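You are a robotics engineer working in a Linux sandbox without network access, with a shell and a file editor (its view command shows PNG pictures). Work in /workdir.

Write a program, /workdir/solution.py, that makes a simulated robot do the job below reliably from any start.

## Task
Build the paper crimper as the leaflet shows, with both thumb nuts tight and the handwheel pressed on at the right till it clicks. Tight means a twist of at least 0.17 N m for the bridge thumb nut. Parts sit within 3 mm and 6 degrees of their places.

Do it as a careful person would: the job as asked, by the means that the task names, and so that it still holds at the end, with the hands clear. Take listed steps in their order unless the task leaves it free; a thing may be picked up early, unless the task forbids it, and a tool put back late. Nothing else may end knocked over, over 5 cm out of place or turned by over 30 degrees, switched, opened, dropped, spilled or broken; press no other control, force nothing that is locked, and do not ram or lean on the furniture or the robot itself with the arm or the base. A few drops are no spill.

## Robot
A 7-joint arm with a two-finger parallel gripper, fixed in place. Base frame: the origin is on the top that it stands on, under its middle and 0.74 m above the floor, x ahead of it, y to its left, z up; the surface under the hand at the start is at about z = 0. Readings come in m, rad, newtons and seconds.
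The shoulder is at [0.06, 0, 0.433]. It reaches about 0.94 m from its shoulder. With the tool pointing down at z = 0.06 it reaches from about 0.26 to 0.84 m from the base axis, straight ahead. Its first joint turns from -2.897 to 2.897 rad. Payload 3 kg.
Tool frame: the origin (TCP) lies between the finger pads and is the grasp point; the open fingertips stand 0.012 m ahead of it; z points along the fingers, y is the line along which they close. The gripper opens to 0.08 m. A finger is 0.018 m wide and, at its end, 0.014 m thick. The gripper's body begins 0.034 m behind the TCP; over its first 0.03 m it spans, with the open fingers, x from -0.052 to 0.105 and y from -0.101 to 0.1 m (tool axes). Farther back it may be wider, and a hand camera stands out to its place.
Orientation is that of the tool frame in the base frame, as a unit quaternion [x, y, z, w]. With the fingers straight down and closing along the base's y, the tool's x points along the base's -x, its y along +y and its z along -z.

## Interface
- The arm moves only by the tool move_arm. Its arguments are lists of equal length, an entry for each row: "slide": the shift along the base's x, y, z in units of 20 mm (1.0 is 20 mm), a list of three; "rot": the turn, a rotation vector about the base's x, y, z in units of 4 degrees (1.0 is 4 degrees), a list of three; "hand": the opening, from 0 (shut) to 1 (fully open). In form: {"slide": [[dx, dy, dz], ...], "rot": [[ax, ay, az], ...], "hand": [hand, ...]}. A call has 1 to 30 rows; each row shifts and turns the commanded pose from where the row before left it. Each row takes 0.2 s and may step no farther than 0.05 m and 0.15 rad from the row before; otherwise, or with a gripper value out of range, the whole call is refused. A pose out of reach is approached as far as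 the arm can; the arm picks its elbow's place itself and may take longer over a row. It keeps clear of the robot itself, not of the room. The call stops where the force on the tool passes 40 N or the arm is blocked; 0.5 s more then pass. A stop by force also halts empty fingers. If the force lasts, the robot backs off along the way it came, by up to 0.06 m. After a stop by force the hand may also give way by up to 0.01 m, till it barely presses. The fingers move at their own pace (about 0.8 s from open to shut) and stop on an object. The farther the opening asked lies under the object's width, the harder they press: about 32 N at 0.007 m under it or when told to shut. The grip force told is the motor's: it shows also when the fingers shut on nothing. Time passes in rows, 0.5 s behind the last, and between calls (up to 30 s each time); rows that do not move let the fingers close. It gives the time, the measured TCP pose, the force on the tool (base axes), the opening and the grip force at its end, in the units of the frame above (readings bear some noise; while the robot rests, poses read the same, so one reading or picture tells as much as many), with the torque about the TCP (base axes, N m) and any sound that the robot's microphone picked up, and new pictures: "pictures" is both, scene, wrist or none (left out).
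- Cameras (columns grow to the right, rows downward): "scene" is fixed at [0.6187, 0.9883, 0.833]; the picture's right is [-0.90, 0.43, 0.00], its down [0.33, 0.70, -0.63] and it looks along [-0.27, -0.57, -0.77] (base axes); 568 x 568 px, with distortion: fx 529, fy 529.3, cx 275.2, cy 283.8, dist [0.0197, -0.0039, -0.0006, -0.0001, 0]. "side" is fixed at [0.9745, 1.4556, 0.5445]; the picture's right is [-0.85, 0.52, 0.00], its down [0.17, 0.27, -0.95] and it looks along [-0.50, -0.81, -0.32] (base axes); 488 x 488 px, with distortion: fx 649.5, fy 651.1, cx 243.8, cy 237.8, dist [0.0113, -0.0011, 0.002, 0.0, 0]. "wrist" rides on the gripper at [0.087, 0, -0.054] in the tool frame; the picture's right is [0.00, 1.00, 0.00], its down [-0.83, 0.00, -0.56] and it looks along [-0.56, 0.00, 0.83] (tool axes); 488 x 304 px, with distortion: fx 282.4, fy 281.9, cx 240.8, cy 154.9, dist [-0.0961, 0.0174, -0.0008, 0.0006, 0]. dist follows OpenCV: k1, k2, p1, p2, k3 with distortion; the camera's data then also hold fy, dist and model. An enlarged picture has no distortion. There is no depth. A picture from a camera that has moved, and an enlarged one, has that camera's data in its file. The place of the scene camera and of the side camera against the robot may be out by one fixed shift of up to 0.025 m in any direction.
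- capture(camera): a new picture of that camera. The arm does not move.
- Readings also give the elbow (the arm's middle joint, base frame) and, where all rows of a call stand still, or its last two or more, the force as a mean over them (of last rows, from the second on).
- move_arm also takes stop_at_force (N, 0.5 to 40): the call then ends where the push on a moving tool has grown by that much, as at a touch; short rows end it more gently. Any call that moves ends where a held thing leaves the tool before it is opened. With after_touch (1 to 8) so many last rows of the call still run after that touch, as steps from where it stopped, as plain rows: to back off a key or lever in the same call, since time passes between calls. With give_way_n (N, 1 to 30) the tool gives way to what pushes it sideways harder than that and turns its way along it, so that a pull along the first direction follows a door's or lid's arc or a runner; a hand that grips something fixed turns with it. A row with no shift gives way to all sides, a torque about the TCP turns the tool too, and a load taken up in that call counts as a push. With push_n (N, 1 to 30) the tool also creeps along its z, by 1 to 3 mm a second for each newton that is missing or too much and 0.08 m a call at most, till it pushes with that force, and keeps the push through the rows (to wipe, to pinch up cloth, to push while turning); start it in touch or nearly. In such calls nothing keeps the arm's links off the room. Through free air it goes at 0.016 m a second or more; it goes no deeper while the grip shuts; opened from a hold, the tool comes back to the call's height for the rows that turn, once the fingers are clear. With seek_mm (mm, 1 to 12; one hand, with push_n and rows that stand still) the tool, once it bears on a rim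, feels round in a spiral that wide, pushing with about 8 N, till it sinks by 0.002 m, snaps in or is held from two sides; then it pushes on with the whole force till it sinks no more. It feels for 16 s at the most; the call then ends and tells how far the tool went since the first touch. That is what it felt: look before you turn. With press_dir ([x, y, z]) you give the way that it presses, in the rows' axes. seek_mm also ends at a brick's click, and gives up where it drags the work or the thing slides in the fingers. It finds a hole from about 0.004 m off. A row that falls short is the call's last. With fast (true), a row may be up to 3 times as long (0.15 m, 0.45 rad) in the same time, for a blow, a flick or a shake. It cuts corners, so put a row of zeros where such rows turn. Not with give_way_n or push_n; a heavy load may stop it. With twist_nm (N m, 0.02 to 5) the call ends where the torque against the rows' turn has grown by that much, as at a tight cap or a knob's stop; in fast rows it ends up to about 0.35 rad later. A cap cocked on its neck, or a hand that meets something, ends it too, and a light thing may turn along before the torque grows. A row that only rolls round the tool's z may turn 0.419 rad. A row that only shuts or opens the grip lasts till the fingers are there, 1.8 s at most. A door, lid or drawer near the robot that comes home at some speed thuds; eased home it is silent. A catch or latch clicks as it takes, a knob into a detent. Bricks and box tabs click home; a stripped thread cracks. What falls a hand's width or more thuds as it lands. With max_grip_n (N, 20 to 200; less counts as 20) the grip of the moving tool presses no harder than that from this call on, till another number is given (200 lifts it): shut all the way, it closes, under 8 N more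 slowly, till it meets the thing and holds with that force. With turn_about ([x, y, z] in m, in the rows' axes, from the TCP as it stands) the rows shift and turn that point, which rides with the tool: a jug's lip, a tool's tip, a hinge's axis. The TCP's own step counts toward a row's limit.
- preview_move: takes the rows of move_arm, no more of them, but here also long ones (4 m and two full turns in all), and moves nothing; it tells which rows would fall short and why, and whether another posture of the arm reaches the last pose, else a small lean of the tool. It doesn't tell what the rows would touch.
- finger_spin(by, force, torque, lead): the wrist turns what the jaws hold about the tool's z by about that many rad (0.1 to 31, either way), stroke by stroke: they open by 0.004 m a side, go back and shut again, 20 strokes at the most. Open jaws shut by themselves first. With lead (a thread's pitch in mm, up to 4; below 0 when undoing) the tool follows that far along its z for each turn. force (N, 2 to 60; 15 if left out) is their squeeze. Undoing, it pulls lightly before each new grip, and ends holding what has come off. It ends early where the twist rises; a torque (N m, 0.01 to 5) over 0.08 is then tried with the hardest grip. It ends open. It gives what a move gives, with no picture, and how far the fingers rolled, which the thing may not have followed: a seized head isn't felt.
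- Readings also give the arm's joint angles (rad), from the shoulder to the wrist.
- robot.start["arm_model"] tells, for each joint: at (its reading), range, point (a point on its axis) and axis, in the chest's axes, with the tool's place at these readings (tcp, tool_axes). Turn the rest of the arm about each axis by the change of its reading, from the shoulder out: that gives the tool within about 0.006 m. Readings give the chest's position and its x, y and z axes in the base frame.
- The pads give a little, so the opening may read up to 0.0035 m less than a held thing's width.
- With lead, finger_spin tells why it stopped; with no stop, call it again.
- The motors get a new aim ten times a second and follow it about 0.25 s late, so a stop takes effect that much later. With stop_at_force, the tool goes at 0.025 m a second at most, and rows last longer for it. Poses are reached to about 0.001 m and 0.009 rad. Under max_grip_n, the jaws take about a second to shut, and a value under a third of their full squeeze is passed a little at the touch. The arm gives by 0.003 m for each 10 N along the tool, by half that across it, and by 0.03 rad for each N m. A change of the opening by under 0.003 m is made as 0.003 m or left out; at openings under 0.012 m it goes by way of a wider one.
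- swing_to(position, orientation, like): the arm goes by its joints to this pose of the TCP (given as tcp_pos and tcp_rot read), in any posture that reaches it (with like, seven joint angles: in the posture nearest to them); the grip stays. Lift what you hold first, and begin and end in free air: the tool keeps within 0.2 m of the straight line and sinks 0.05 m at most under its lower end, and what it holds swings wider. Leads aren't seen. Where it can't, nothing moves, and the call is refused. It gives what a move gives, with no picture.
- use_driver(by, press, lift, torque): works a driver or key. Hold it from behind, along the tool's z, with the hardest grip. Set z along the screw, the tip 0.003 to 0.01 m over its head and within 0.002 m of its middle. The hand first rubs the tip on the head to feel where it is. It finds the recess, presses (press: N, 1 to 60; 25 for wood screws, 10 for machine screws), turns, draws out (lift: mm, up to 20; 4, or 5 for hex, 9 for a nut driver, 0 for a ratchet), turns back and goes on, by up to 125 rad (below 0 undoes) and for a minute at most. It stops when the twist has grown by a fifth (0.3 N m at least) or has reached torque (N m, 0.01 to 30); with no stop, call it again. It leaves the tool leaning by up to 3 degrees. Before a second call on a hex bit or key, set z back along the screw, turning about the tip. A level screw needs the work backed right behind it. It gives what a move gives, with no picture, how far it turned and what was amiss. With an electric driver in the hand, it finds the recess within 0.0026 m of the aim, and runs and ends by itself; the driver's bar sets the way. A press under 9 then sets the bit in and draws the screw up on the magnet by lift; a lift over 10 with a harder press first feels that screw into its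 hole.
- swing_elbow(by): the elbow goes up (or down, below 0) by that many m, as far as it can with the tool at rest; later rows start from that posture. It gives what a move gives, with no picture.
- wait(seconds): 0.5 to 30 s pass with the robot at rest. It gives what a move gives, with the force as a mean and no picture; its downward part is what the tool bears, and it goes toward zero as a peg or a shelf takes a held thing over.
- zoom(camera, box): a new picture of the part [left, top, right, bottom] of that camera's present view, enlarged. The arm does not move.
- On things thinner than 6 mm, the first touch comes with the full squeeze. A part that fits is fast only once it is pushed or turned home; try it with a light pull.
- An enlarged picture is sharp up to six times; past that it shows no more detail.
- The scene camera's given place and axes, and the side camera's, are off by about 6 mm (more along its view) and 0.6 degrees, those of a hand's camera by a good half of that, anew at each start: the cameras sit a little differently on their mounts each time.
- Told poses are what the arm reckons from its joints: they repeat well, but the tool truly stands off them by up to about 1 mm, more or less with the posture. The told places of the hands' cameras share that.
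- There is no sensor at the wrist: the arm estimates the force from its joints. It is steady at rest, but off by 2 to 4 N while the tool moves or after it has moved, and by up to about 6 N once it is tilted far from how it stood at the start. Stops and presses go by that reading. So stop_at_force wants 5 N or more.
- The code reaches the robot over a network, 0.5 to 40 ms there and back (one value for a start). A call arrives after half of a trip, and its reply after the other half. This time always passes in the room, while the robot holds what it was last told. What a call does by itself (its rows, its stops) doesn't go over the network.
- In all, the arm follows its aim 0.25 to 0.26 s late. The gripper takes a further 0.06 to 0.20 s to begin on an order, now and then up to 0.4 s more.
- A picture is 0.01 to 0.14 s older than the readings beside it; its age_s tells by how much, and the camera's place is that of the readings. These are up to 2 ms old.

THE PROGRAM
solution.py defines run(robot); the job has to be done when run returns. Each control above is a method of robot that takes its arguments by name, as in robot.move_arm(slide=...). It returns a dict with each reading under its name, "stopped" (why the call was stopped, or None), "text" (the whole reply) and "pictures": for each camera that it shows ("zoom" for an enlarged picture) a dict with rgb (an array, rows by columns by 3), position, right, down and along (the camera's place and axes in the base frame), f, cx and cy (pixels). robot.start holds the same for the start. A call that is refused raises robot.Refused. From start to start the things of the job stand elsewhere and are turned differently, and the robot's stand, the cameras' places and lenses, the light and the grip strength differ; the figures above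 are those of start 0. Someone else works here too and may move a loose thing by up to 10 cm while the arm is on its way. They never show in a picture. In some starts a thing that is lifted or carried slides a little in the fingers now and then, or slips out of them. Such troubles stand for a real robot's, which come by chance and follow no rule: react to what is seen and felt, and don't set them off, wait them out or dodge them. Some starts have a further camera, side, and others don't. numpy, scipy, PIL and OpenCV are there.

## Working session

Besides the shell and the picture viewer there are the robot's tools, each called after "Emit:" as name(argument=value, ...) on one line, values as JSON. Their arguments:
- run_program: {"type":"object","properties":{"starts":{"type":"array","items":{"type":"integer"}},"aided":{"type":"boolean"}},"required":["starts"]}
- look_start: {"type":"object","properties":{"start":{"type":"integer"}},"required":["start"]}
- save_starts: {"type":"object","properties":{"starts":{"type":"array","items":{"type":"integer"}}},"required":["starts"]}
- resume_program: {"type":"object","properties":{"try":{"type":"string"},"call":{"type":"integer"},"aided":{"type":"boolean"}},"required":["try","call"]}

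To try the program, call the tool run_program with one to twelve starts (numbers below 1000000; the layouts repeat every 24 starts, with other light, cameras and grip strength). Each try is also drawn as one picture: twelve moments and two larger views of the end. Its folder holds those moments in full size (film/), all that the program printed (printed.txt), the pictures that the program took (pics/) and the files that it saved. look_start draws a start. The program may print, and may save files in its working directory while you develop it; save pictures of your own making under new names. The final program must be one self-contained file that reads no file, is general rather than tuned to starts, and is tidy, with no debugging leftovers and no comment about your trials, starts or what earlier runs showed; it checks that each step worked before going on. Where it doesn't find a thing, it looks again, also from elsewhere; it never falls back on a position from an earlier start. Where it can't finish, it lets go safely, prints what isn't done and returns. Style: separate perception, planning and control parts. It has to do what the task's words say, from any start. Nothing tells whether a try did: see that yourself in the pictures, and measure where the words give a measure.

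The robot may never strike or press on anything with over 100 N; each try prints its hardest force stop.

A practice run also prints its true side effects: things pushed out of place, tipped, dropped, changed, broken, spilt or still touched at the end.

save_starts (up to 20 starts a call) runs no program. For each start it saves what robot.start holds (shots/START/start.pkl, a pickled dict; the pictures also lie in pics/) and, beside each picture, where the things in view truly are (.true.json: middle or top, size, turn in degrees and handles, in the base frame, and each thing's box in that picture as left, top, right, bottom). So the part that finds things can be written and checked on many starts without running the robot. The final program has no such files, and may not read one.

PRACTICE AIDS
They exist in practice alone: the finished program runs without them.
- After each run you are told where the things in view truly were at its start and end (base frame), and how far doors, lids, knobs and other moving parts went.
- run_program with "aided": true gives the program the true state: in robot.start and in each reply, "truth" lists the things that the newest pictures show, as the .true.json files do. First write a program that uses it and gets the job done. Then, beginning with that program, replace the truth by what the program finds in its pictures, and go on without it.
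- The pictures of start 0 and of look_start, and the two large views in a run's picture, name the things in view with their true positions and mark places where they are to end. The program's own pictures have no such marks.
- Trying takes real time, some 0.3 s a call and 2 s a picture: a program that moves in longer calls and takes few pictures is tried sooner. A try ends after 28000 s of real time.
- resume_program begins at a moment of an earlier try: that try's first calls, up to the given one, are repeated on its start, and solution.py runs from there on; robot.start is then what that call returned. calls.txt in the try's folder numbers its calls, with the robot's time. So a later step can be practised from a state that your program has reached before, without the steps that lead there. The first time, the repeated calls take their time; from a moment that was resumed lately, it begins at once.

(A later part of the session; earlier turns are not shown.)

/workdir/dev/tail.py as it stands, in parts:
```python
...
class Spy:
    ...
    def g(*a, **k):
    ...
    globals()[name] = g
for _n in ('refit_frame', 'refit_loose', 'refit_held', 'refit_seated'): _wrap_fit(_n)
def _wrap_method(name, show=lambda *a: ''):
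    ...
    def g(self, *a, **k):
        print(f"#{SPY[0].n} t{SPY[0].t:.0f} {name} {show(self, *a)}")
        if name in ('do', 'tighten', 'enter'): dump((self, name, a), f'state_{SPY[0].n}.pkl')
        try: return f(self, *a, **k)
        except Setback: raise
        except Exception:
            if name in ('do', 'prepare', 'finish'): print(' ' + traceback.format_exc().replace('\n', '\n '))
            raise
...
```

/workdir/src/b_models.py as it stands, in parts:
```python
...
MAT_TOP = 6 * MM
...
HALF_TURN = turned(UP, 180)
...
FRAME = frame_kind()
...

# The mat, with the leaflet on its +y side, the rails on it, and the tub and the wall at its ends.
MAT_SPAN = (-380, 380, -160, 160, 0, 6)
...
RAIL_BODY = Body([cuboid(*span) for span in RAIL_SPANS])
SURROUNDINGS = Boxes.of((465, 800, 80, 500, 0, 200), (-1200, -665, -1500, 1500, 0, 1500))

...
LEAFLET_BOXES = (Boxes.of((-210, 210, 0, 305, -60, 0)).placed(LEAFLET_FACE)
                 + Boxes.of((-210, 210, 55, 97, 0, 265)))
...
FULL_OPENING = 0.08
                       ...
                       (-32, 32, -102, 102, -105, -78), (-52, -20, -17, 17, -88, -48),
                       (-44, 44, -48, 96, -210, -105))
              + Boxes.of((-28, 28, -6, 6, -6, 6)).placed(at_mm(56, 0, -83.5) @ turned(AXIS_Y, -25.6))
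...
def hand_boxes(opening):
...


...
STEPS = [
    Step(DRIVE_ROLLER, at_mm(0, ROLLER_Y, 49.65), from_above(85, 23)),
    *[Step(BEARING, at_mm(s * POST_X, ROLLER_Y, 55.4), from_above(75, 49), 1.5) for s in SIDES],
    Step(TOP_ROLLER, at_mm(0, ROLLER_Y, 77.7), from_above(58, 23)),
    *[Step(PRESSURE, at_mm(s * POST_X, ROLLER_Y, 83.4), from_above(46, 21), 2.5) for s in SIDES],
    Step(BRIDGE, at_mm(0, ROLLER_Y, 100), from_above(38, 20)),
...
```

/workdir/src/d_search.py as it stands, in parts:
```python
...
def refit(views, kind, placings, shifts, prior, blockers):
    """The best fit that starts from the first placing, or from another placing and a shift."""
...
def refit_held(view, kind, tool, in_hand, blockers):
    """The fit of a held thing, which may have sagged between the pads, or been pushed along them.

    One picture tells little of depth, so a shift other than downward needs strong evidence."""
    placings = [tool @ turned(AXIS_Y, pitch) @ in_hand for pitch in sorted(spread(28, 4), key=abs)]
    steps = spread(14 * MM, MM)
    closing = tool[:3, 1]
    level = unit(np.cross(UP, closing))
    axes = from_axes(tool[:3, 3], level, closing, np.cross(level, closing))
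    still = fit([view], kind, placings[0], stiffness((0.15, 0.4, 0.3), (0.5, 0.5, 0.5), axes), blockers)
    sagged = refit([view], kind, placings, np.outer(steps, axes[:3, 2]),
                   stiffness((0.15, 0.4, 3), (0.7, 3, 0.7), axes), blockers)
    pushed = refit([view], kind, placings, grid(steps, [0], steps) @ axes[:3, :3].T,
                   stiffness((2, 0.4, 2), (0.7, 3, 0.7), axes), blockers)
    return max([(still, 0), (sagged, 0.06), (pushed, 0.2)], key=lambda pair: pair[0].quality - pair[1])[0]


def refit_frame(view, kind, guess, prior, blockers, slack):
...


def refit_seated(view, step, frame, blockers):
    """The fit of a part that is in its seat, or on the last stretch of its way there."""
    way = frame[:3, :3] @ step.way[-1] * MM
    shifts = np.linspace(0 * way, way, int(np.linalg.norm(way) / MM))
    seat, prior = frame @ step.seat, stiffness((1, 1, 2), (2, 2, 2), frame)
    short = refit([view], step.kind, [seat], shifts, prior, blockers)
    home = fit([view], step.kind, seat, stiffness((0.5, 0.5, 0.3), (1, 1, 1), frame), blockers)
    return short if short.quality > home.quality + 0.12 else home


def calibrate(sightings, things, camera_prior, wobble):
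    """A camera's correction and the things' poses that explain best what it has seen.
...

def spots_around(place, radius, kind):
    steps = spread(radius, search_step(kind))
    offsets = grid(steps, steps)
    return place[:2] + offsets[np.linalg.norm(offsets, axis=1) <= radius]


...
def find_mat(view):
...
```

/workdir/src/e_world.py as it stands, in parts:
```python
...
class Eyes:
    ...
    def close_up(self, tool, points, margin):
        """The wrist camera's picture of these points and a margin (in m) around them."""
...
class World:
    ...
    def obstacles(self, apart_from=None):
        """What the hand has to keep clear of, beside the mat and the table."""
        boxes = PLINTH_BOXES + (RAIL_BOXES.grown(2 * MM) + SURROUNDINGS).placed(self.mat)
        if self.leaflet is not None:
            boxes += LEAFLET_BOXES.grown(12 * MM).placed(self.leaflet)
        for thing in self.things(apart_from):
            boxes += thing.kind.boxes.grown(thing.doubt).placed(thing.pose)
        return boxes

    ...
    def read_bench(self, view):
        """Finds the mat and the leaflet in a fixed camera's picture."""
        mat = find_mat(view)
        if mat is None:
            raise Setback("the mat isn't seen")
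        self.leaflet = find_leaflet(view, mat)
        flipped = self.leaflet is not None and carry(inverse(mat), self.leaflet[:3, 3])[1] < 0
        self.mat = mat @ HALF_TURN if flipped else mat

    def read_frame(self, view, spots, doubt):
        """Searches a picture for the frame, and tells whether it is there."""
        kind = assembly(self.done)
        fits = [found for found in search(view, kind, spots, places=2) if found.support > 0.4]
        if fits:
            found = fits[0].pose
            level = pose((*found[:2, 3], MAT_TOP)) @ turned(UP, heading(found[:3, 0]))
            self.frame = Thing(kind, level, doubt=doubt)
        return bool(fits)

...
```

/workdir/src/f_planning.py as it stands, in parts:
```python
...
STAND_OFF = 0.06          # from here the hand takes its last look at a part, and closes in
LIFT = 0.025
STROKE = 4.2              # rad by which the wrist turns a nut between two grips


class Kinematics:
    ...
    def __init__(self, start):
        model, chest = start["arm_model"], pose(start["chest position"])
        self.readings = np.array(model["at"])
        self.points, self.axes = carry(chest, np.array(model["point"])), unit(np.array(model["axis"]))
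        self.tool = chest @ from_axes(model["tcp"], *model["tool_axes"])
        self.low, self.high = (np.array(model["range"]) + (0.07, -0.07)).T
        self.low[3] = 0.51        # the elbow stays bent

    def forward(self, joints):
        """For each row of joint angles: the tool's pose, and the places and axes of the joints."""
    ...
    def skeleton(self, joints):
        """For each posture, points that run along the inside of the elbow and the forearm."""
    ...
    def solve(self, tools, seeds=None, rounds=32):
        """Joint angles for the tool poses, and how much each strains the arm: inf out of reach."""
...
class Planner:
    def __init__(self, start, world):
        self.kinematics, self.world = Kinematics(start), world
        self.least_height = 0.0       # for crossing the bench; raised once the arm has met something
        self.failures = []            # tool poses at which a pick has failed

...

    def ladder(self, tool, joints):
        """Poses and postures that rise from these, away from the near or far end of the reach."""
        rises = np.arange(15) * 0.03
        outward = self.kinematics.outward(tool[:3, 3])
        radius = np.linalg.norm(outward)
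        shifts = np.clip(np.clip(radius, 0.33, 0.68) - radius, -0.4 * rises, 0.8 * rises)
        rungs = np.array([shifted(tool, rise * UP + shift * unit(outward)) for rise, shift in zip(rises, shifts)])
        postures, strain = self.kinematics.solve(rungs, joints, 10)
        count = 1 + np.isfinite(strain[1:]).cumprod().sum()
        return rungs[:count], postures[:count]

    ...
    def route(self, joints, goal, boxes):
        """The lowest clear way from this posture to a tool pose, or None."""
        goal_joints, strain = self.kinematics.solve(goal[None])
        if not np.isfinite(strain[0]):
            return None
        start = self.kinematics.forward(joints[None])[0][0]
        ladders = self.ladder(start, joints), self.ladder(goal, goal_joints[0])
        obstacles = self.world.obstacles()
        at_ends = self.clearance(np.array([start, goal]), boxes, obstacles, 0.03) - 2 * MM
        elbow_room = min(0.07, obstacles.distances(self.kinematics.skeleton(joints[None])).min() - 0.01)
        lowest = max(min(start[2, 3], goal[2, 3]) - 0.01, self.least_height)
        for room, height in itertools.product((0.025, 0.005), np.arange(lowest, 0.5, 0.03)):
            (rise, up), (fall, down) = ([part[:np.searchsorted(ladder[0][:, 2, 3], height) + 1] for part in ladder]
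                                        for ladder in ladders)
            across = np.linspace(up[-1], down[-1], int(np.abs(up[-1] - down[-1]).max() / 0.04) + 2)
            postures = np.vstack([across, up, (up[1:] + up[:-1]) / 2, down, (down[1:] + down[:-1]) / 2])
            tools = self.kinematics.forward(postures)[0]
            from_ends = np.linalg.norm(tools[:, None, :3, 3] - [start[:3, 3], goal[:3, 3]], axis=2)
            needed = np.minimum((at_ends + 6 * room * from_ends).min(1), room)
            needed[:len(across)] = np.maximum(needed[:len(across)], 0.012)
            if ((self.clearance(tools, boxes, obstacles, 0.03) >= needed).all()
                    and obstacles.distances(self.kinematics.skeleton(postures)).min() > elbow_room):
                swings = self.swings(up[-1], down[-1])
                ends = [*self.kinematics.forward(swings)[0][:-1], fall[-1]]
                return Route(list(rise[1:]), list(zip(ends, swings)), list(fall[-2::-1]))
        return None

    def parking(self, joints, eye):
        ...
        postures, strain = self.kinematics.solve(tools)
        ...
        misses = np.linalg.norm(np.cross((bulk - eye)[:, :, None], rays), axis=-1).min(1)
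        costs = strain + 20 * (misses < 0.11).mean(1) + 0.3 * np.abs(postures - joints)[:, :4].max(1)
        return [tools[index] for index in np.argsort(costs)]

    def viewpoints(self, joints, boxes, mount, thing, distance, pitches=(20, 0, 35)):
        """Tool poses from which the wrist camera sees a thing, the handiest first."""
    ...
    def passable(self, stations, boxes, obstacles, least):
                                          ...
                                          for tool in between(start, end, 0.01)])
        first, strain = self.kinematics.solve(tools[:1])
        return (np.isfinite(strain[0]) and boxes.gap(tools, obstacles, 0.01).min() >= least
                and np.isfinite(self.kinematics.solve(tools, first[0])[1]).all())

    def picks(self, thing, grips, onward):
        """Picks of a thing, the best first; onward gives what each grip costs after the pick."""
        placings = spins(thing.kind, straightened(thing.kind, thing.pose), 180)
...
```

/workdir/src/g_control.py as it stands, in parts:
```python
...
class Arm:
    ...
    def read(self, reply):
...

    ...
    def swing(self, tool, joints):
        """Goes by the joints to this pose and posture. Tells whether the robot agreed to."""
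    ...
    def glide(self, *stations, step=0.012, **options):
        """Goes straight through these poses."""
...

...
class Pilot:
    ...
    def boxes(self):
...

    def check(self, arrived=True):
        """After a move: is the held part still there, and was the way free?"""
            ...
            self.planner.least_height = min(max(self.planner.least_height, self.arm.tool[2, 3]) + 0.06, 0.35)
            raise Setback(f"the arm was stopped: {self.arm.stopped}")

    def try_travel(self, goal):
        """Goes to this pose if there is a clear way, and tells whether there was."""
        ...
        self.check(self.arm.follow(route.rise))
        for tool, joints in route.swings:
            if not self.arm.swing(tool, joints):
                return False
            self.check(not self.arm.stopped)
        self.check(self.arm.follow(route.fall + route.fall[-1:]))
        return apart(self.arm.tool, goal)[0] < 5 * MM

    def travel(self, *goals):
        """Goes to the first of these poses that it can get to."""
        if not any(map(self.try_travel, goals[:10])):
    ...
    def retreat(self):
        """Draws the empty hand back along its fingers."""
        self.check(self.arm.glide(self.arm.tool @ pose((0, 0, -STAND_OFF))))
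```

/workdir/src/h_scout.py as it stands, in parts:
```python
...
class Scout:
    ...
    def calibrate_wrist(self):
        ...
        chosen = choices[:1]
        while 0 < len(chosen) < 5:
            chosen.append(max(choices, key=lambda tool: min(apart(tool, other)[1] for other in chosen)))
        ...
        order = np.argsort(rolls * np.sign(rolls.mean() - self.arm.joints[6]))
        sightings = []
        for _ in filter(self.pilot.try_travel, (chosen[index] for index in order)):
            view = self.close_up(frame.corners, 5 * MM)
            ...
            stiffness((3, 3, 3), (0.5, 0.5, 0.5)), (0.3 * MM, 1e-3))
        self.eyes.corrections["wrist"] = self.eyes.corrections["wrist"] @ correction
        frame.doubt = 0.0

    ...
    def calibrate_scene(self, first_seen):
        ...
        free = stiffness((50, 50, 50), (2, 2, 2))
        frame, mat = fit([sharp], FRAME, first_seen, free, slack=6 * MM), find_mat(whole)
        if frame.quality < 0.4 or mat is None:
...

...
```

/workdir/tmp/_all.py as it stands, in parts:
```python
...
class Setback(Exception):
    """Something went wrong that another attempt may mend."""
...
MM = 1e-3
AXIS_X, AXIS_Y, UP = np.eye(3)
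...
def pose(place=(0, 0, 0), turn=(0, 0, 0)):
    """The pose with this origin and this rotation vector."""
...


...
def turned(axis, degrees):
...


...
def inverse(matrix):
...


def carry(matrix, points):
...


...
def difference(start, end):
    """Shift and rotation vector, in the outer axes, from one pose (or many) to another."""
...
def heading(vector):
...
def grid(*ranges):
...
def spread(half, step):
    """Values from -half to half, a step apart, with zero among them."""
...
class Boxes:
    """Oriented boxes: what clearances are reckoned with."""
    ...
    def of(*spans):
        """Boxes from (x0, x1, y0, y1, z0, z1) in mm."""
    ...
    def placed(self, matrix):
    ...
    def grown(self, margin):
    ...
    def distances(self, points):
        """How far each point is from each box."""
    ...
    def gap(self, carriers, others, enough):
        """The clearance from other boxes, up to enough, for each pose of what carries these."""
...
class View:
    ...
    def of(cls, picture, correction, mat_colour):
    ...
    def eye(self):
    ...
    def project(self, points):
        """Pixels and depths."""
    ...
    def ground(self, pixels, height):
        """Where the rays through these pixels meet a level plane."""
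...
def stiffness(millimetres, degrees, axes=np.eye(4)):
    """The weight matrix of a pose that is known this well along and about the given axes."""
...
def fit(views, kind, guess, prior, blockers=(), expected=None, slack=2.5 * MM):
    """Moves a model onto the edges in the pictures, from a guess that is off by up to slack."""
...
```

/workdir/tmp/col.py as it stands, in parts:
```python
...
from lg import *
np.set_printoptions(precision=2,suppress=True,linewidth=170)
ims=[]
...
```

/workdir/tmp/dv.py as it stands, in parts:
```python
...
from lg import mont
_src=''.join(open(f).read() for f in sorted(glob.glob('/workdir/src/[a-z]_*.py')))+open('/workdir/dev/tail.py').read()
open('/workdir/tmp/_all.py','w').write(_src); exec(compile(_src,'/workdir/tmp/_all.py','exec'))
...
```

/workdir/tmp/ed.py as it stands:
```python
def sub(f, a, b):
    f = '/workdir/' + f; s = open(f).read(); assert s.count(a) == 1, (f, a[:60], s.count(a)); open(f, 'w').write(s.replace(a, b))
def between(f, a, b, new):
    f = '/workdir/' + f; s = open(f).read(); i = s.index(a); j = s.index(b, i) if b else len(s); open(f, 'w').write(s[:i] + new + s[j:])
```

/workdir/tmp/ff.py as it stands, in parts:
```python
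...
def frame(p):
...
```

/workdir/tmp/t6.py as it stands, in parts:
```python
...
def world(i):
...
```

View /workdir/tmp/a.png

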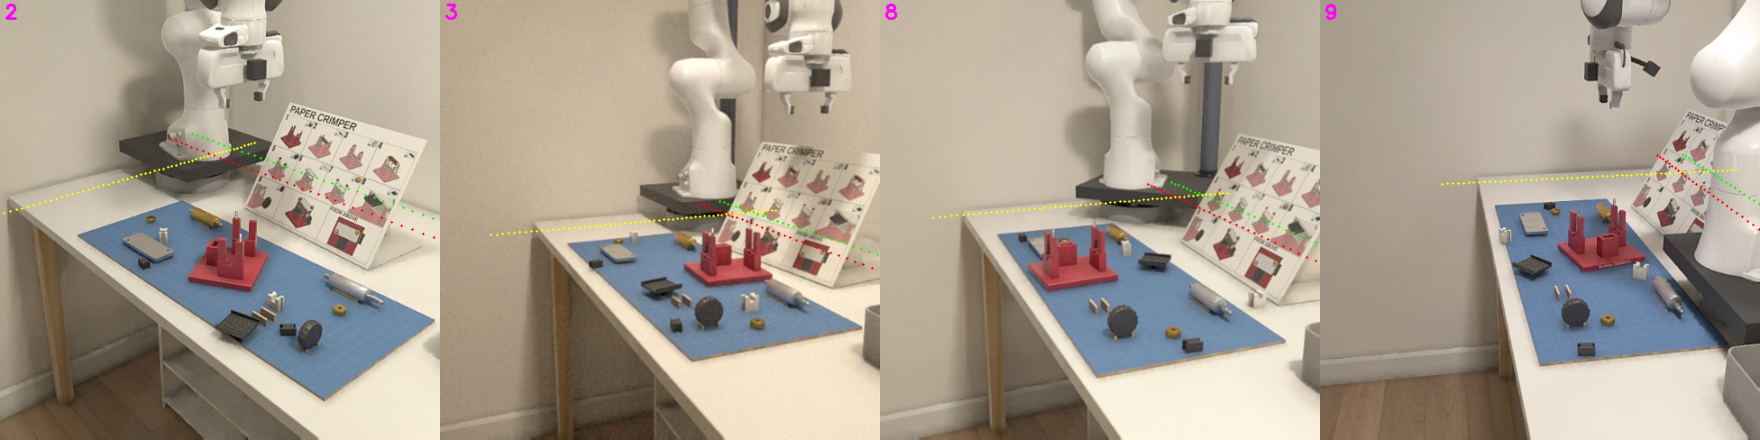

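```bash
cd /workdir/tmp; python - <<'E'
from ed import *
sub('src/b_models.py', '''# The mat, with the leaflet on its +y side, the rails on it, and the tub and the wall at its ends.''',
 '''# The mat, with the leaflet on its +y side, the rails on it, and the tub and two walls around it.''')
sub('src/b_models.py', '''(-1200, -665, -1500, 1500, 0, 1500))''', '''(-1200, -665, -1500, 1500, 0, 1500),
                        (-1200, 1500, 560, 1200, 0, 1500))
LEAFLET_STRIP = Boxes.of((-320, 320, 210, 560, 0, 270))     # kept clear of while it isn't found''')
sub('src/b_models.py', '''(-44, 44, -48, 96, -210, -105))''', '''(-44, 44, -48, 96, -210, -105), (-52, 52, -52, 52, -290, -170))''')
sub('src/e_world.py', '''        if self.leaflet is not None:
            boxes += LEAFLET_BOXES.grown(12 * MM).placed(self.leaflet)
''', '''        boxes += (LEAFLET_STRIP.placed(self.mat) if self.leaflet is None
                  else LEAFLET_BOXES.grown(12 * MM).placed(self.leaflet))
''')
sub('src/e_world.py', '''        flipped = self.leaflet is not None and carry(inverse(mat), self.leaflet[:3, 3])[1] < 0
        self.mat = mat @ HALF_TURN if flipped else mat
''', '''        behind = np.zeros(3) if self.leaflet is None else self.leaflet[:3, 3]
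        self.mat = mat if carry(inverse(mat), behind)[1] > 0 else mat @ HALF_TURN
''')
sub('src/e_world.py', '''            found = fits[0].pose
            level = pose((*found[:2, 3], MAT_TOP)) @ turned(UP, heading(found[:3, 0]))
''', '''            found = fits[0].pose
            place = view.ground(view.project(found[None, :3, 3])[0], MAT_TOP)[0]
            level = pose(place) @ turned(UP, heading(found[:3, 0]))
''')
sub('src/f_planning.py', '''        self.low[3] = 0.51        # the elbow stays bent
''', '''        self.low[3] = 0.51                        # the elbow stays bent,
        self.low[2], self.high[2] = -0.8, 0.8     # and nearly over the line from shoulder to hand
''')
sub('src/f_planning.py', '''        self.least_height = 0.0       # for''', '''        self.least_height = 0.1       # for''')
sub('src/f_planning.py', '''        elbow_room = min(0.07, obstacles.distances(self.kinematics.skeleton(joints[None])).min() - 0.01)
''', '''        elbow_room = self.elbow_room(np.array([joints, goal_joints[0]]), obstacles) - 0.01
''')
sub('src/f_planning.py', '''                    and obstacles.distances(self.kinematics.skeleton(postures)).min() > elbow_room):''',
 '''                    and self.elbow_room(postures, obstacles) > min(elbow_room, ARM_ROOM + room)):''')
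sub('src/f_planning.py', '''        goal_joints, strain = self.kinematics.solve(goal[None])
        if not np.isfinite(strain[0]):
            return None
        start = self.kinematics.forward(joints[None])[0][0]
        ladders = self.ladder(start, joints), self.ladder(goal, goal_joints[0])
        obstacles = self.world.obstacles()
''', '''        goal_joints, strain = self.kinematics.solve(goal[None])
        obstacles = self.world.obstacles()
        if not np.isfinite(strain[0]) or self.elbow_room(goal_joints, obstacles) < ARM_ROOM:
            return None
        start = self.kinematics.forward(joints[None])[0][0]
        ladders = self.ladder(start, joints), self.ladder(goal, goal_joints[0])
''')
sub('src/f_planning.py', '''    def ladder(self, tool, joints):''', '''    def elbow_room(self, postures, obstacles):
        return obstacles.distances(self.kinematics.skeleton(postures)).min()

    def ladder(self, tool, joints):''')
sub('src/f_planning.py', '''LIFT = 0.025
''', '''LIFT = 0.025
ARM_ROOM = 0.08           # from the middle of the forearm to anything else
''')
sub('src/f_planning.py', '''        first, strain = self.kinematics.solve(tools[:1])
        return (np.isfinite(strain[0]) and boxes.gap(tools, obstacles, 0.01).min() >= least
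                and np.isfinite(self.kinematics.solve(tools, first[0])[1]).all())
''', '''        first, strain = self.kinematics.solve(tools[:1])
        if not np.isfinite(strain[0]) or boxes.gap(tools, obstacles, 0.01).min() < least:
            return False
        postures, strain = self.kinematics.solve(tools, first[0])
        return np.isfinite(strain).all() and self.elbow_room(postures, obstacles) > ARM_ROOM
''')
sub('src/f_planning.py', '''        costs = strain + 20 * (misses < 0.11).mean(1) + 0.3 * np.abs(postures - joints)[:, :4].max(1)
        return [tools[index] for index in np.argsort(costs)]
''', '''        costs = strain + 20 * (misses < 0.11).mean(1) + 0.3 * np.abs(postures - joints)[:, :4].max(1)
        roomy = hand_boxes(FULL_OPENING).gap(tools, self.world.obstacles(), 0.1) > 0.06
        return [tools[index] for index in np.argsort(costs) if roomy[index]]
''')
sub('src/g_control.py', '''        for tool, joints in route.swings:
            if not self.arm.swing(tool, joints):
                return False
            self.check(not self.arm.stopped)
''', '''        for tool, joints in route.swings:
            before = self.arm.tool, self.arm.joints
            if not self.arm.swing(tool, joints):
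                return False
            arrived = not self.arm.stopped
            if not arrived:
                self.arm.swing(*before)
            self.check(arrived)
''')
sub('src/g_control.py', '''raise Setback(f"the arm was stopped: {self.arm.stopped}")''', '''raise Setback("the arm has met something")''')
sub('src/g_control.py', '''        self.check(self.arm.glide(self.arm.tool @ pose((0, 0, -STAND_OFF))))''', '''        self.check(self.arm.glide(self.arm.tool @ pose((0, 0, -0.04))))''')

sub('src/d_search.py', '''def refit_seated(''', '''def catch_frame(view, guess, blockers):
    """The fit of the bare frame in the picture of a camera that isn't calibrated yet."""
    placings = [guess @ turned(UP, yaw) for yaw in (0, -3, 3)]
    steps = spread(0.02, 2 * MM)
    shifts = grid(steps, steps, [0]) @ view.camera[:3, :3].T
    rough = refit([view], FRAME, placings, shifts, stiffness((8, 8, 8), (0.7, 0.7, 2)), blockers)
    return refit_frame(view, FRAME, rough.pose, stiffness((8, 8, 8), (2, 2, 2)), blockers, 2.5 * MM)


def refit_seated(''')
sub('src/d_search.py', '''def spots_around(''', '''def calibrate_on_frame(shots, frame):
    """The wrist camera's correction and the frame's pose, from views and their blockers."""
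    fits = [catch_frame(view, frame, blockers) for view, blockers in shots]
    for again in (True, False):
        enough = max(0.5, 0.85 * max(found.support for found in fits))
        sightings = [(view, 0, found) for (view, _), found in zip(shots, fits) if found.support > enough]
        if len(sightings) < 3:
            raise Setback("the frame isn't seen from enough sides")
        correction, (placing,) = calibrate(sightings, [(frame, stiffness((20, 20, 1), (0.2, 0.2, 5)))],
                                           stiffness((3, 3, 3), (0.5, 0.5, 0.5)), (0.3 * MM, 1e-3))
        for number, (view, blockers) in enumerate(shots * again):
            expected = view.camera @ inverse(view.camera @ correction) @ placing
            found = refit_frame(view, FRAME, expected, stiffness((4, 4, 4), (1, 1, 1)), blockers, 2 * MM)
            fits[number] = max(fits[number], found, key=lambda found: found.support)
    return correction, placing


def spots_around(''')
between('src/h_scout.py', '        sightings = []\n        for _ in filter', '        self.eyes.corrections["wrist"] =', '''        shots = [(self.close_up(frame.corners, 0.01), self.blockers(frame))
                 for index in order if self.pilot.try_travel(chosen[index])]
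        correction, frame.pose = calibrate_on_frame(shots, frame.pose)
''')
sub('src/h_scout.py', 'while 0 < len(chosen) < 5:', 'while 0 < len(chosen) < 6:')
sub('src/h_scout.py', 'frame, mat = fit([sharp], FRAME, first_seen, free, slack=6 * MM), find_mat(whole)', 'frame, mat = catch_frame(sharp, first_seen, []), find_mat(whole)')
sub('src/d_search.py', 'stiffness((0.15, 0.4, 0.3), (0.5, 0.5, 0.5), axes)', 'stiffness((0.15, 0.6, 0.3), (0.5, 0.5, 0.5), axes)')
sub('src/d_search.py', 'stiffness((0.15, 0.4, 3), (0.7, 3, 0.7), axes)', 'stiffness((0.15, 0.6, 3), (0.7, 3, 0.7), axes)')
sub('src/d_search.py', 'stiffness((2, 0.4, 2), (0.7, 3, 0.7), axes)', 'stiffness((2, 0.6, 2), (0.7, 3, 0.7), axes)')
sub('dev/tail.py', "for _n in ('refit_frame', 'refit_loose'", "def calib_report(b):\n    sc = [1e3] * 3 + [57.3] * 3\n    print('  calib wrist', np.round(difference(np.eye(4), b.eyes.corrections['wrist']) * sc, 2), 'scene', np.round(difference(np.eye(4), b.eyes.corrections['scene']) * sc, 1), 'frame', np.round(b.world.frame.middle * 1e3, 1), round(heading(b.world.frame.pose[:3, 0]), 1))\nfor _n in ('refit_frame', 'refit_loose'")
sub('dev/tail.py', "        if name in ('do', 'tighten', 'enter'): dump", "        if name == 'do' and a[0] is STEPS[0]: calib_report(self.scout)\n        if name in ('do', 'tighten', 'enter'): dump")
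E
cat > c1.py <<'E'
from dv import *
np.set_printoptions(precision=2,suppress=True,linewidth=200)
for r in [(24,2),(21,6)]:
    F=fits(r)[:5]; shots=[(f[1][0],f[4]) for f in F]; g=F[0][5][2]; g=pose((*g[:2,3],MAT_TOP))@turned(UP,heading(g[:3,0]))
    t=time.time(); c,p=calibrate_on_frame(shots,g); print(r,difference(np.eye(4),c)*[1e3,1e3,1e3,57,57,57],p[:3,3]*1e3,time.time()-t)
for f in fits((24,1))[:2]: catch_frame(f[1][0],f[5][2],f[4])
E
python - <<'E' 2>&1 | cut -c1-110
import re
s=open('/workdir/tmp/c1.py').read().replace("np.set_print","class S: n=0\nSPY[0]=S\nnp.set_print"); exec(s)
E
```

```text
  #0 [0] frame frame q0.87 (s0.79 c0.99 v1.00) d-0.0 -0.1 -0.1 0.0 0.0 -0.0
  #0 [1] frame frame q0.88 (s0.81 c0.98 v1.00) d0.0 -0.0 0.0 0.0 0.0 0.0
  #0 [2] frame frame q0.85 (s0.78 c0.90 v1.00) d0.0 0.0 0.0 -0.0 0.0 -0.0
  #0 [3] frame frame q0.85 (s0.76 c0.99 v1.00) d0.0 -0.0 -0.0 -0.0 -0.0 0.0
  #0 [4] frame frame q0.85 (s0.78 c0.90 v1.00) d-0.0 0.0 -0.0 -0.0 -0.0 0.0
  #0 [5] frame frame q0.87 (s0.79 c0.99 v1.00) d0.1 -0.1 0.3 0.0 0.0 -0.0
  #0 [6] frame frame q0.88 (s0.81 c0.98 v1.00) d-0.2 0.0 0.4 -0.0 0.0 0.0
  #0 [7] frame frame q0.85 (s0.78 c0.90 v1.00) d-0.0 0.2 0.0 0.0 -0.0 -0.0
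  #0 [8] frame frame q0.85 (s0.76 c0.99 v1.00) d0.2 0.1 -0.2 0.0 0.0 0.0
  #0 [9] frame frame q0.85 (s0.78 c0.90 v1.00) d-0.1 0.0 -0.6 -0.1 -0.0 -0.0
(24, 2) [-3.07 -2.6  -1.17 -0.04  0.15 -0.01] [ 489.75 -271.68    6.73] 4.222327947616577
  #0 [10] frame frame q0.80 (s0.71 c0.90 v1.00) d-0.0 -0.1 -0.2 0.1 -0.0 0.0
  #0 [11] frame frame q0.87 (s0.79 c0.99 v1.00) d0.0 -0.0 -0.1 0.0 0.0 -0.0
  #0 [12] frame frame q0.86 (s0.77 c0.98 v1.00) d0.0 -0.0 -0.0 0.0 0.0 -0.0
  #0 [13] frame frame q0.83 (s0.80 c0.78 v1.00) d-0.0 -0.0 -0.2 -0.0 0.0 0.0
  #0 [14] frame frame q0.85 (s0.77 c0.99 v1.00) d-0.1 0.1 -0.1 -0.0 -0.0 -0.0
  #0 [15] frame frame q0.80 (s0.71 c0.90 v1.00) d-0.1 0.2 0.5 -0.1 0.0 -0.0
  #0 [16] frame frame q0.87 (s0.79 c0.99 v1.00) d0.0 -0.1 -0.0 0.1 0.0 -0.0
  #0 [17] frame frame q0.86 (s0.78 c0.98 v1.00) d0.3 0.1 -0.3 0.0 0.0 0.0
  #0 [18] frame frame q0.83 (s0.80 c0.78 v1.00) d-0.0 -0.1 0.0 -0.0 0.0 0.0
  #0 [19] frame frame q0.85 (s0.77 c0.99 v1.00) d-0.3 0.0 -0.3 -0.0 -0.1 -0.0
(21, 6) [-0.2  -2.19 -3.84 -0.34 -0.09  0.02] [481.44 140.88   6.28] 4.44276762008667
  #0 [20] frame frame q0.89 (s0.82 c0.99 v0.96) d0.1 0.1 0.2 0.0 0.0 -0.0
  #0 [21] frame frame q0.89 (s0.82 c0.99 v0.97) d0.0 0.0 0.1 0.0 -0.0 -0.0
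```

```bash
cd /workdir; ls; wc -l src/*; cat build.sh; cat dt; ls runs 2>/dev/null | tail -5
```

```text
__pycache__
bak
build.sh
dev
dt
pics
runs
shots
solution.py
src
start0
tmp
   175 src/a_geometry.py
   380 src/b_models.py
   272 src/c_vision.py
   290 src/d_search.py
   207 src/e_world.py
   444 src/f_planning.py
   148 src/g_control.py
   217 src/h_scout.py
   313 src/i_job.py
  2446 total
#!/bin/bash
# build.sh [dev [extra.py]]
cd /workdir; cat src/[a-z]_*.py > solution.py
if [ "$1" = dev ]; then cat dev/tail.py >> solution.py; [ -n "$2" ] && cat "$2" >> solution.py; fi
python -m py_compile solution.py && wc -l solution.py
#!/bin/bash
# dt RUN START [width]
cut -c1-${3:-170} $(ls -d /workdir/runs/$(printf %03d $1)_start${2:-*} | tail -1)/dev.txt | grep -v "^     "
021_start6
022_start6
023_start6
024_start1
024_start2
```

```bash
cd /workdir; cat src/i_job.py
```

```text
# ================================================================================================
# The job
# ================================================================================================

ATTEMPTS = 8
THREAD_PITCH = 1.0 * MM
NUT_TWIST = 0.35          # N m: twice what is asked for, as the arm feels a twist only roughly
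WHEEL_PUSH = 34           # N at the most


class Builder:
    """Does the leaflet's steps, looking before and after each move that matters."""

    def __init__(self, robot):
        self.arm, self.world = Arm(robot), World()
        self.planner = Planner(robot.start, self.world)
        self.pilot = Pilot(self.arm, self.world, self.planner)
        self.scout = Scout(robot, self.pilot)
        self.offered = False      # whether the present step's part may be in its seat

    # -- Taking parts up and putting them down -----------------------------------------------------

    def approach(self, thing, view, plan):
        """Goes to the stand-off of one of the picks that plan gives, and gives that pick or None."""
        kind = thing.kind
        for _ in range(3):
            pick = next((pick for pick in itertools.islice(plan(thing), 8)
                         if self.pilot.try_travel(pick.stand_off)
                         and self.arm.can_reach(pick.tool, pick.lifted)), None)
            if pick is None:
                return None
            self.scout.review(thing, view)
            placing = kind.nearest(straightened(kind, thing.pose), pick.tool @ pick.in_hand)
            refined = replace(pick, tool=placing @ inverse(pick.in_hand))
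            distance, angle = apart(pick.tool, refined.tool)
            if distance < 2 * MM and angle < 3:
                return refined
        raise Setback(f"the {kind.name} can't be made out well enough")

    def take(self, thing, pick):
        """From the stand-off: closes in, grips and lifts."""
        arm, kind = self.arm, thing.kind
        arm.grip(pick.width + PLAY)
        self.pilot.check(arm.glide(pick.tool @ pose((0, 0, -0.035)), stop_at_force=15))
        arrived = arm.glide(pick.tool, step=5 * MM, stop_at_force=9)
        if arrived:
            arm.settle(pick.tool)
            arm.grip(0)
        if not arrived or not -4.5 * MM < arm.opening - pick.width < 1.5 * MM:
            self.planner.failures.append(pick.tool)
            self.world.stray = thing.middle
            arm.grip(min(max(arm.opening, pick.width) + PLAY, FULL_OPENING))
            arm.glide(pick.stand_off)
            raise Setback(f"the jaws didn't get round the {kind.name}")
        self.world.loose.remove(thing)
        self.pilot.held, self.pilot.width = Thing(kind, pick.in_hand), pick.width
        self.pilot.check(arm.glide(pick.lifted, step=6 * MM))

    def let_go(self):
        self.arm.grip(self.pilot.width + PLAY)
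        self.pilot.held = None

    def put_down(self):
        """Sets the held part on a bare place of the mat, if it can so that it is gripped better."""
        arm, held, width = self.arm, self.pilot.held, self.pilot.width
        self.scout.measure_held()
        here = Thing(held.kind, arm.tool @ held.pose)
        landing = (self.planner.resting(here, held.pose, width, False)
                   or self.planner.resting(here, held.pose, width, True)
                   or next(map(tuple, self.planner.restings(here, held.pose, width, True)), None))
        if landing is None:
            raise Setback(f"there is no place for the {held.kind.name}")
        release, rest = landing
        tool = release @ inverse(held.pose)
        self.pilot.travel(shifted(tool, UP * 0.03))
        self.scout.measure_held()
        placing = tool @ held.pose
        height = placing[2, 3] - held.kind.depth(placing[2, :3]) - MAT_TOP
        arm.glide(shifted(tool, -UP * (height + 0.7 * MM)), step=2 * MM, stop_at_force=7)
        self.pilot.check()
        self.let_go()
        self.offered = False
        self.world.loose.append(Thing(held.kind, rest, 2.0, 3 * MM))
        self.pilot.retreat()

    def restage(self, thing, view):
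        """Moves a loose part to a better place, if it can. Tells whether it did."""
        pick = self.approach(thing, view, self.planner.staging_picks)
        if pick is not None:
            self.take(thing, pick)
            self.put_down()
        return pick is not None

    def fetch(self, step):
        """Gets the step's part into the jaws, with a grip that lets it go into its seat."""
        for _ in range(6):
            thing, view = self.scout.locate(step.kind)
            pick = self.approach(thing, view, lambda part: self.planner.direct_picks(part, step))
            if pick is not None:
                return self.take(thing, pick)
            if self.restage(thing, view):
                continue
            other = self.planner.hindrance(thing, step)
            if other is None:
                break
            was_doubtful, view = other.doubt, self.scout.inspect(other)
            if view is not None and not was_doubtful and not self.restage(other, view):
                break
        thing.quality /= 2
        raise Setback(f"the {step.kind.name} can't be gripped")

    # -- Setting parts in ------------------------------------------------------------------------

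    def aim(self, station):
        """The tool pose that puts the held part at this pose in the frame."""
        return self.world.frame.pose @ station @ inverse(self.pilot.held.pose)

    def stations(self, step, in_hand):
        """The way into its seat of a part that is held so."""
        seat = self.planner.seating(step, in_hand, self.pilot.width, self.arm.joints)
        if seat is None:
            raise Setback(f"the {step.kind.name} needs another grip")
        return step.stations(seat)

    def check_grip(self, step):
        """Looks at the held part, and makes sure that the grip still does for its seat."""
        held, before = self.pilot.held, self.pilot.held.pose
        if not self.scout.measure_held():
            raise Setback(f"the {held.kind.name} can't be made out in the jaws")
        distance, angle = apart(before, held.pose)
        if distance > 1.5 * MM or angle > 2:
            self.stations(step, held.pose)

    def line_up(self, step, station):
        """Brings the held part to a pose in the frame, by sight."""
        for _ in range(4):
            self.check_grip(step)
            self.scout.measure_frame()
            distance, angle = apart(self.aim(station), self.arm.tool)
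            self.pilot.check(self.arm.settle(self.aim(station)))
            if distance < 1.5 * MM and angle < 1.5:
                return
        raise Setback(f"the {step.kind.name} doesn't keep still in the jaws")

    def bring(self, step):
        """Takes the held part to the first halt on its way. Gives the stations of that way."""
        for last_try in (False, True):
            stations = self.stations(step, self.pilot.held.pose)
            self.pilot.travel(self.aim(stations[0]))
            if self.scout.measure_frame() or last_try:
                return stations
            self.scout.confirm_frame()

    def set_in(self, step):
        """Brings the held part over the frame and feels it into its place."""
        arm = self.arm
        *halts, end = self.bring(step)
        self.check_grip(step)
        way_out = [self.aim(halt) for halt in halts[::-1]]
        try:
            self.offered = True
            self.pilot.check(arm.glide(*way_out[::-1], stop_at_force=20))
            for _ in range(2):
                self.line_up(step, halts[-1])
                if self.enter(step, end):
                    return
                self.pilot.check(arm.glide(self.aim(halts[-1]), step=4 * MM))
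            raise Setback(f"the {step.kind.name} jams")
        except Setback:
            arm.glide(*[tool for tool in way_out if tool[2, 3] > arm.tool[2, 3] - 5 * MM], stop_at_force=30)
            raise

    def enter(self, step, end):
        """Slides the held part along the last of its way. Tells whether it got there."""
        arm, goal = self.arm, self.aim(end)
        inward = -self.world.frame.pose[:3, :3] @ step.outward
        leeway = 5 * MM if step.kind is WHEEL else 1.8 * MM
        arm.heard = ""
        arm.glide(goal, step=1.6 * MM, stop_at_force=8 if step.kind is NUT else 14)
        self.pilot.check()
        if difference(arm.tool, goal)[:3] @ inward > leeway:
            arm.seek(inward)
            self.pilot.check()
        there = difference(arm.tool, goal)[:3] @ inward < leeway and apart(arm.tool, goal)[0] < 9 * MM
        return there and (step.kind is not WHEEL or self.press_on(inward))

    def press_on(self, inward):
        """Presses the held wheel a little harder each time. Tells whether it clicked."""
        arm = self.arm
        start, pushed = arm.tool[:3, 3], 0.0
        while "snap" not in arm.heard and pushed < 0.026 and -arm.force @ inward < WHEEL_PUSH:
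            pushed += 1.4 * MM
            if not arm.push(inward * 1.4 * MM):
                break
        else:
            arm.push(inward * ((arm.tool[:3, 3] - start) @ inward - pushed))
        return "snap" in arm.heard

    def start_thread(self, step):
        """Gives the held nut its first turn, about its stud."""
        stud = self.world.frame.pose @ step.seat
        turns = [pose(-UP * THREAD_PITCH * angle / (2 * np.pi), -UP * angle)
                 for angle in np.arange(1, 28) * 0.14]
        self.arm.follow([stud @ turn @ inverse(stud) @ self.arm.tool for turn in turns],
                        twist_nm=NUT_TWIST)

    def withdraw(self, step):
        """Lets go, and takes the hand back along the step's way."""
        self.let_go()
        way = (step.way[::-1] - step.outward * step.short) @ self.world.frame.pose[:3, :3].T * MM
        self.pilot.check(self.arm.glide(*[shifted(self.arm.tool, shift) for shift in way]))

    def install(self, step):
        """Sets the held part in and lets it go. Where that fails, puts it down to grip it anew."""
        try:
            self.set_in(step)
        except Setback:
            if self.pilot.held is not None:
                self.put_down()
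            raise
        if step.kind is NUT:
            self.start_thread(step)
        self.withdraw(step)

    # -- Tightening a nut --------------------------------------------------------------------------

    def turn_down(self, wound_up, free_turn):
        """Turns the nut stroke by stroke. Tells whether it has withstood the twist three times."""
        arm, total, stalls = self.arm, 0.0, 0
        for _ in range(18):
            arm.grip(0)
            if abs(arm.opening - self.pilot.width) > 4 * MM:
                return False
            arm.roll(STROKE, 0.4 if total + STROKE < free_turn else 0.145, twist_nm=NUT_TWIST)
            stalled = "torque" in str(arm.stopped)
            self.let_go()
            turn = (difference(wound_up, arm.tool)[3:] @ -UP + 0.5) % (2 * np.pi) - 0.5
            total += turn
            stalls = 0 if not stalled else stalls + 1 if turn < 1 else 1
            if stalls == 3:
                return True
            self.pilot.check(arm.roll(-turn, 0.4) and arm.settle(wound_up))
        return False

    def tighten(self, step, gap):
        """Turns down a nut that stands on its stud, this far above its seat."""
        deep_grip = pose((0, 0, FINGERTIP + 2.3 * MM)) @ POINTING_DOWN
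        self.pilot.width = NUT.widths[1] * MM
        self.let_go()
        seat = at_mm(z=-step.short) @ self.stations(step, deep_grip)[-1]
        wound_up = self.world.frame.pose @ seat @ inverse(deep_grip)
        self.pilot.travel(shifted(wound_up, UP * 0.035))
        try:
            self.pilot.check(self.arm.glide(wound_up, step=5 * MM, stop_at_force=9) and self.arm.settle(wound_up))
            tight = self.turn_down(wound_up, 2 * np.pi * (gap - 2 * MM) / THREAD_PITCH)
        finally:
            self.withdraw(step)
        if not tight or self.scout.seat_gap(step) > 2 * MM:
            raise Setback("the thumb nut isn't tight")

    # -- The whole -------------------------------------------------------------------------------

    def do(self, step):
        """One attempt at a step, from whatever the attempt before it has left."""
        if self.pilot.held is not None:
            self.put_down()
        gap = self.scout.seat_gap(step) if self.offered else np.inf
        if gap == np.inf:
            self.offered = False
            self.fetch(step)
            self.install(step)
            gap = self.scout.seat_gap(step)
        if gap == np.inf:
            self.offered, self.world.stray = False, self.world.frame.middle
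            raise Setback(f"the {step.kind.name} isn't in its seat")
        if step.kind is NUT:
            self.tighten(step, gap)
        if step.kind is WHEEL and "snap" not in self.arm.heard:
            raise Setback("the handwheel hasn't clicked")
        self.offered = False
        self.world.note_step_done()

    def build(self):
        persist(self.scout.prepare)
        for step in STEPS:
            persist(self.do, step)

    def finish(self):
        """Leaves the hand empty and clear of the work."""
        if self.pilot.held is not None:
            self.put_down()
        if self.world.mat is not None:
            self.scout.park()


def persist(action, *arguments):
    """Tries an action again after any setback, and gives up after the last attempt."""
    for _ in range(ATTEMPTS):
        try:
            return action(*arguments)
        except Exception as setback:
            print(f"Setback: {setback}.")
    raise Setback("too many setbacks")


def run(robot):
    builder = Builder(robot)
    with suppress(Setback):
        builder.build()
    with suppress(Setback):
        persist(builder.finish)
    left = [step.kind.name for step in STEPS[builder.world.done:]]
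    print(f"Not done: {', '.join(left)}." if left else "The paper crimper is built.")
```

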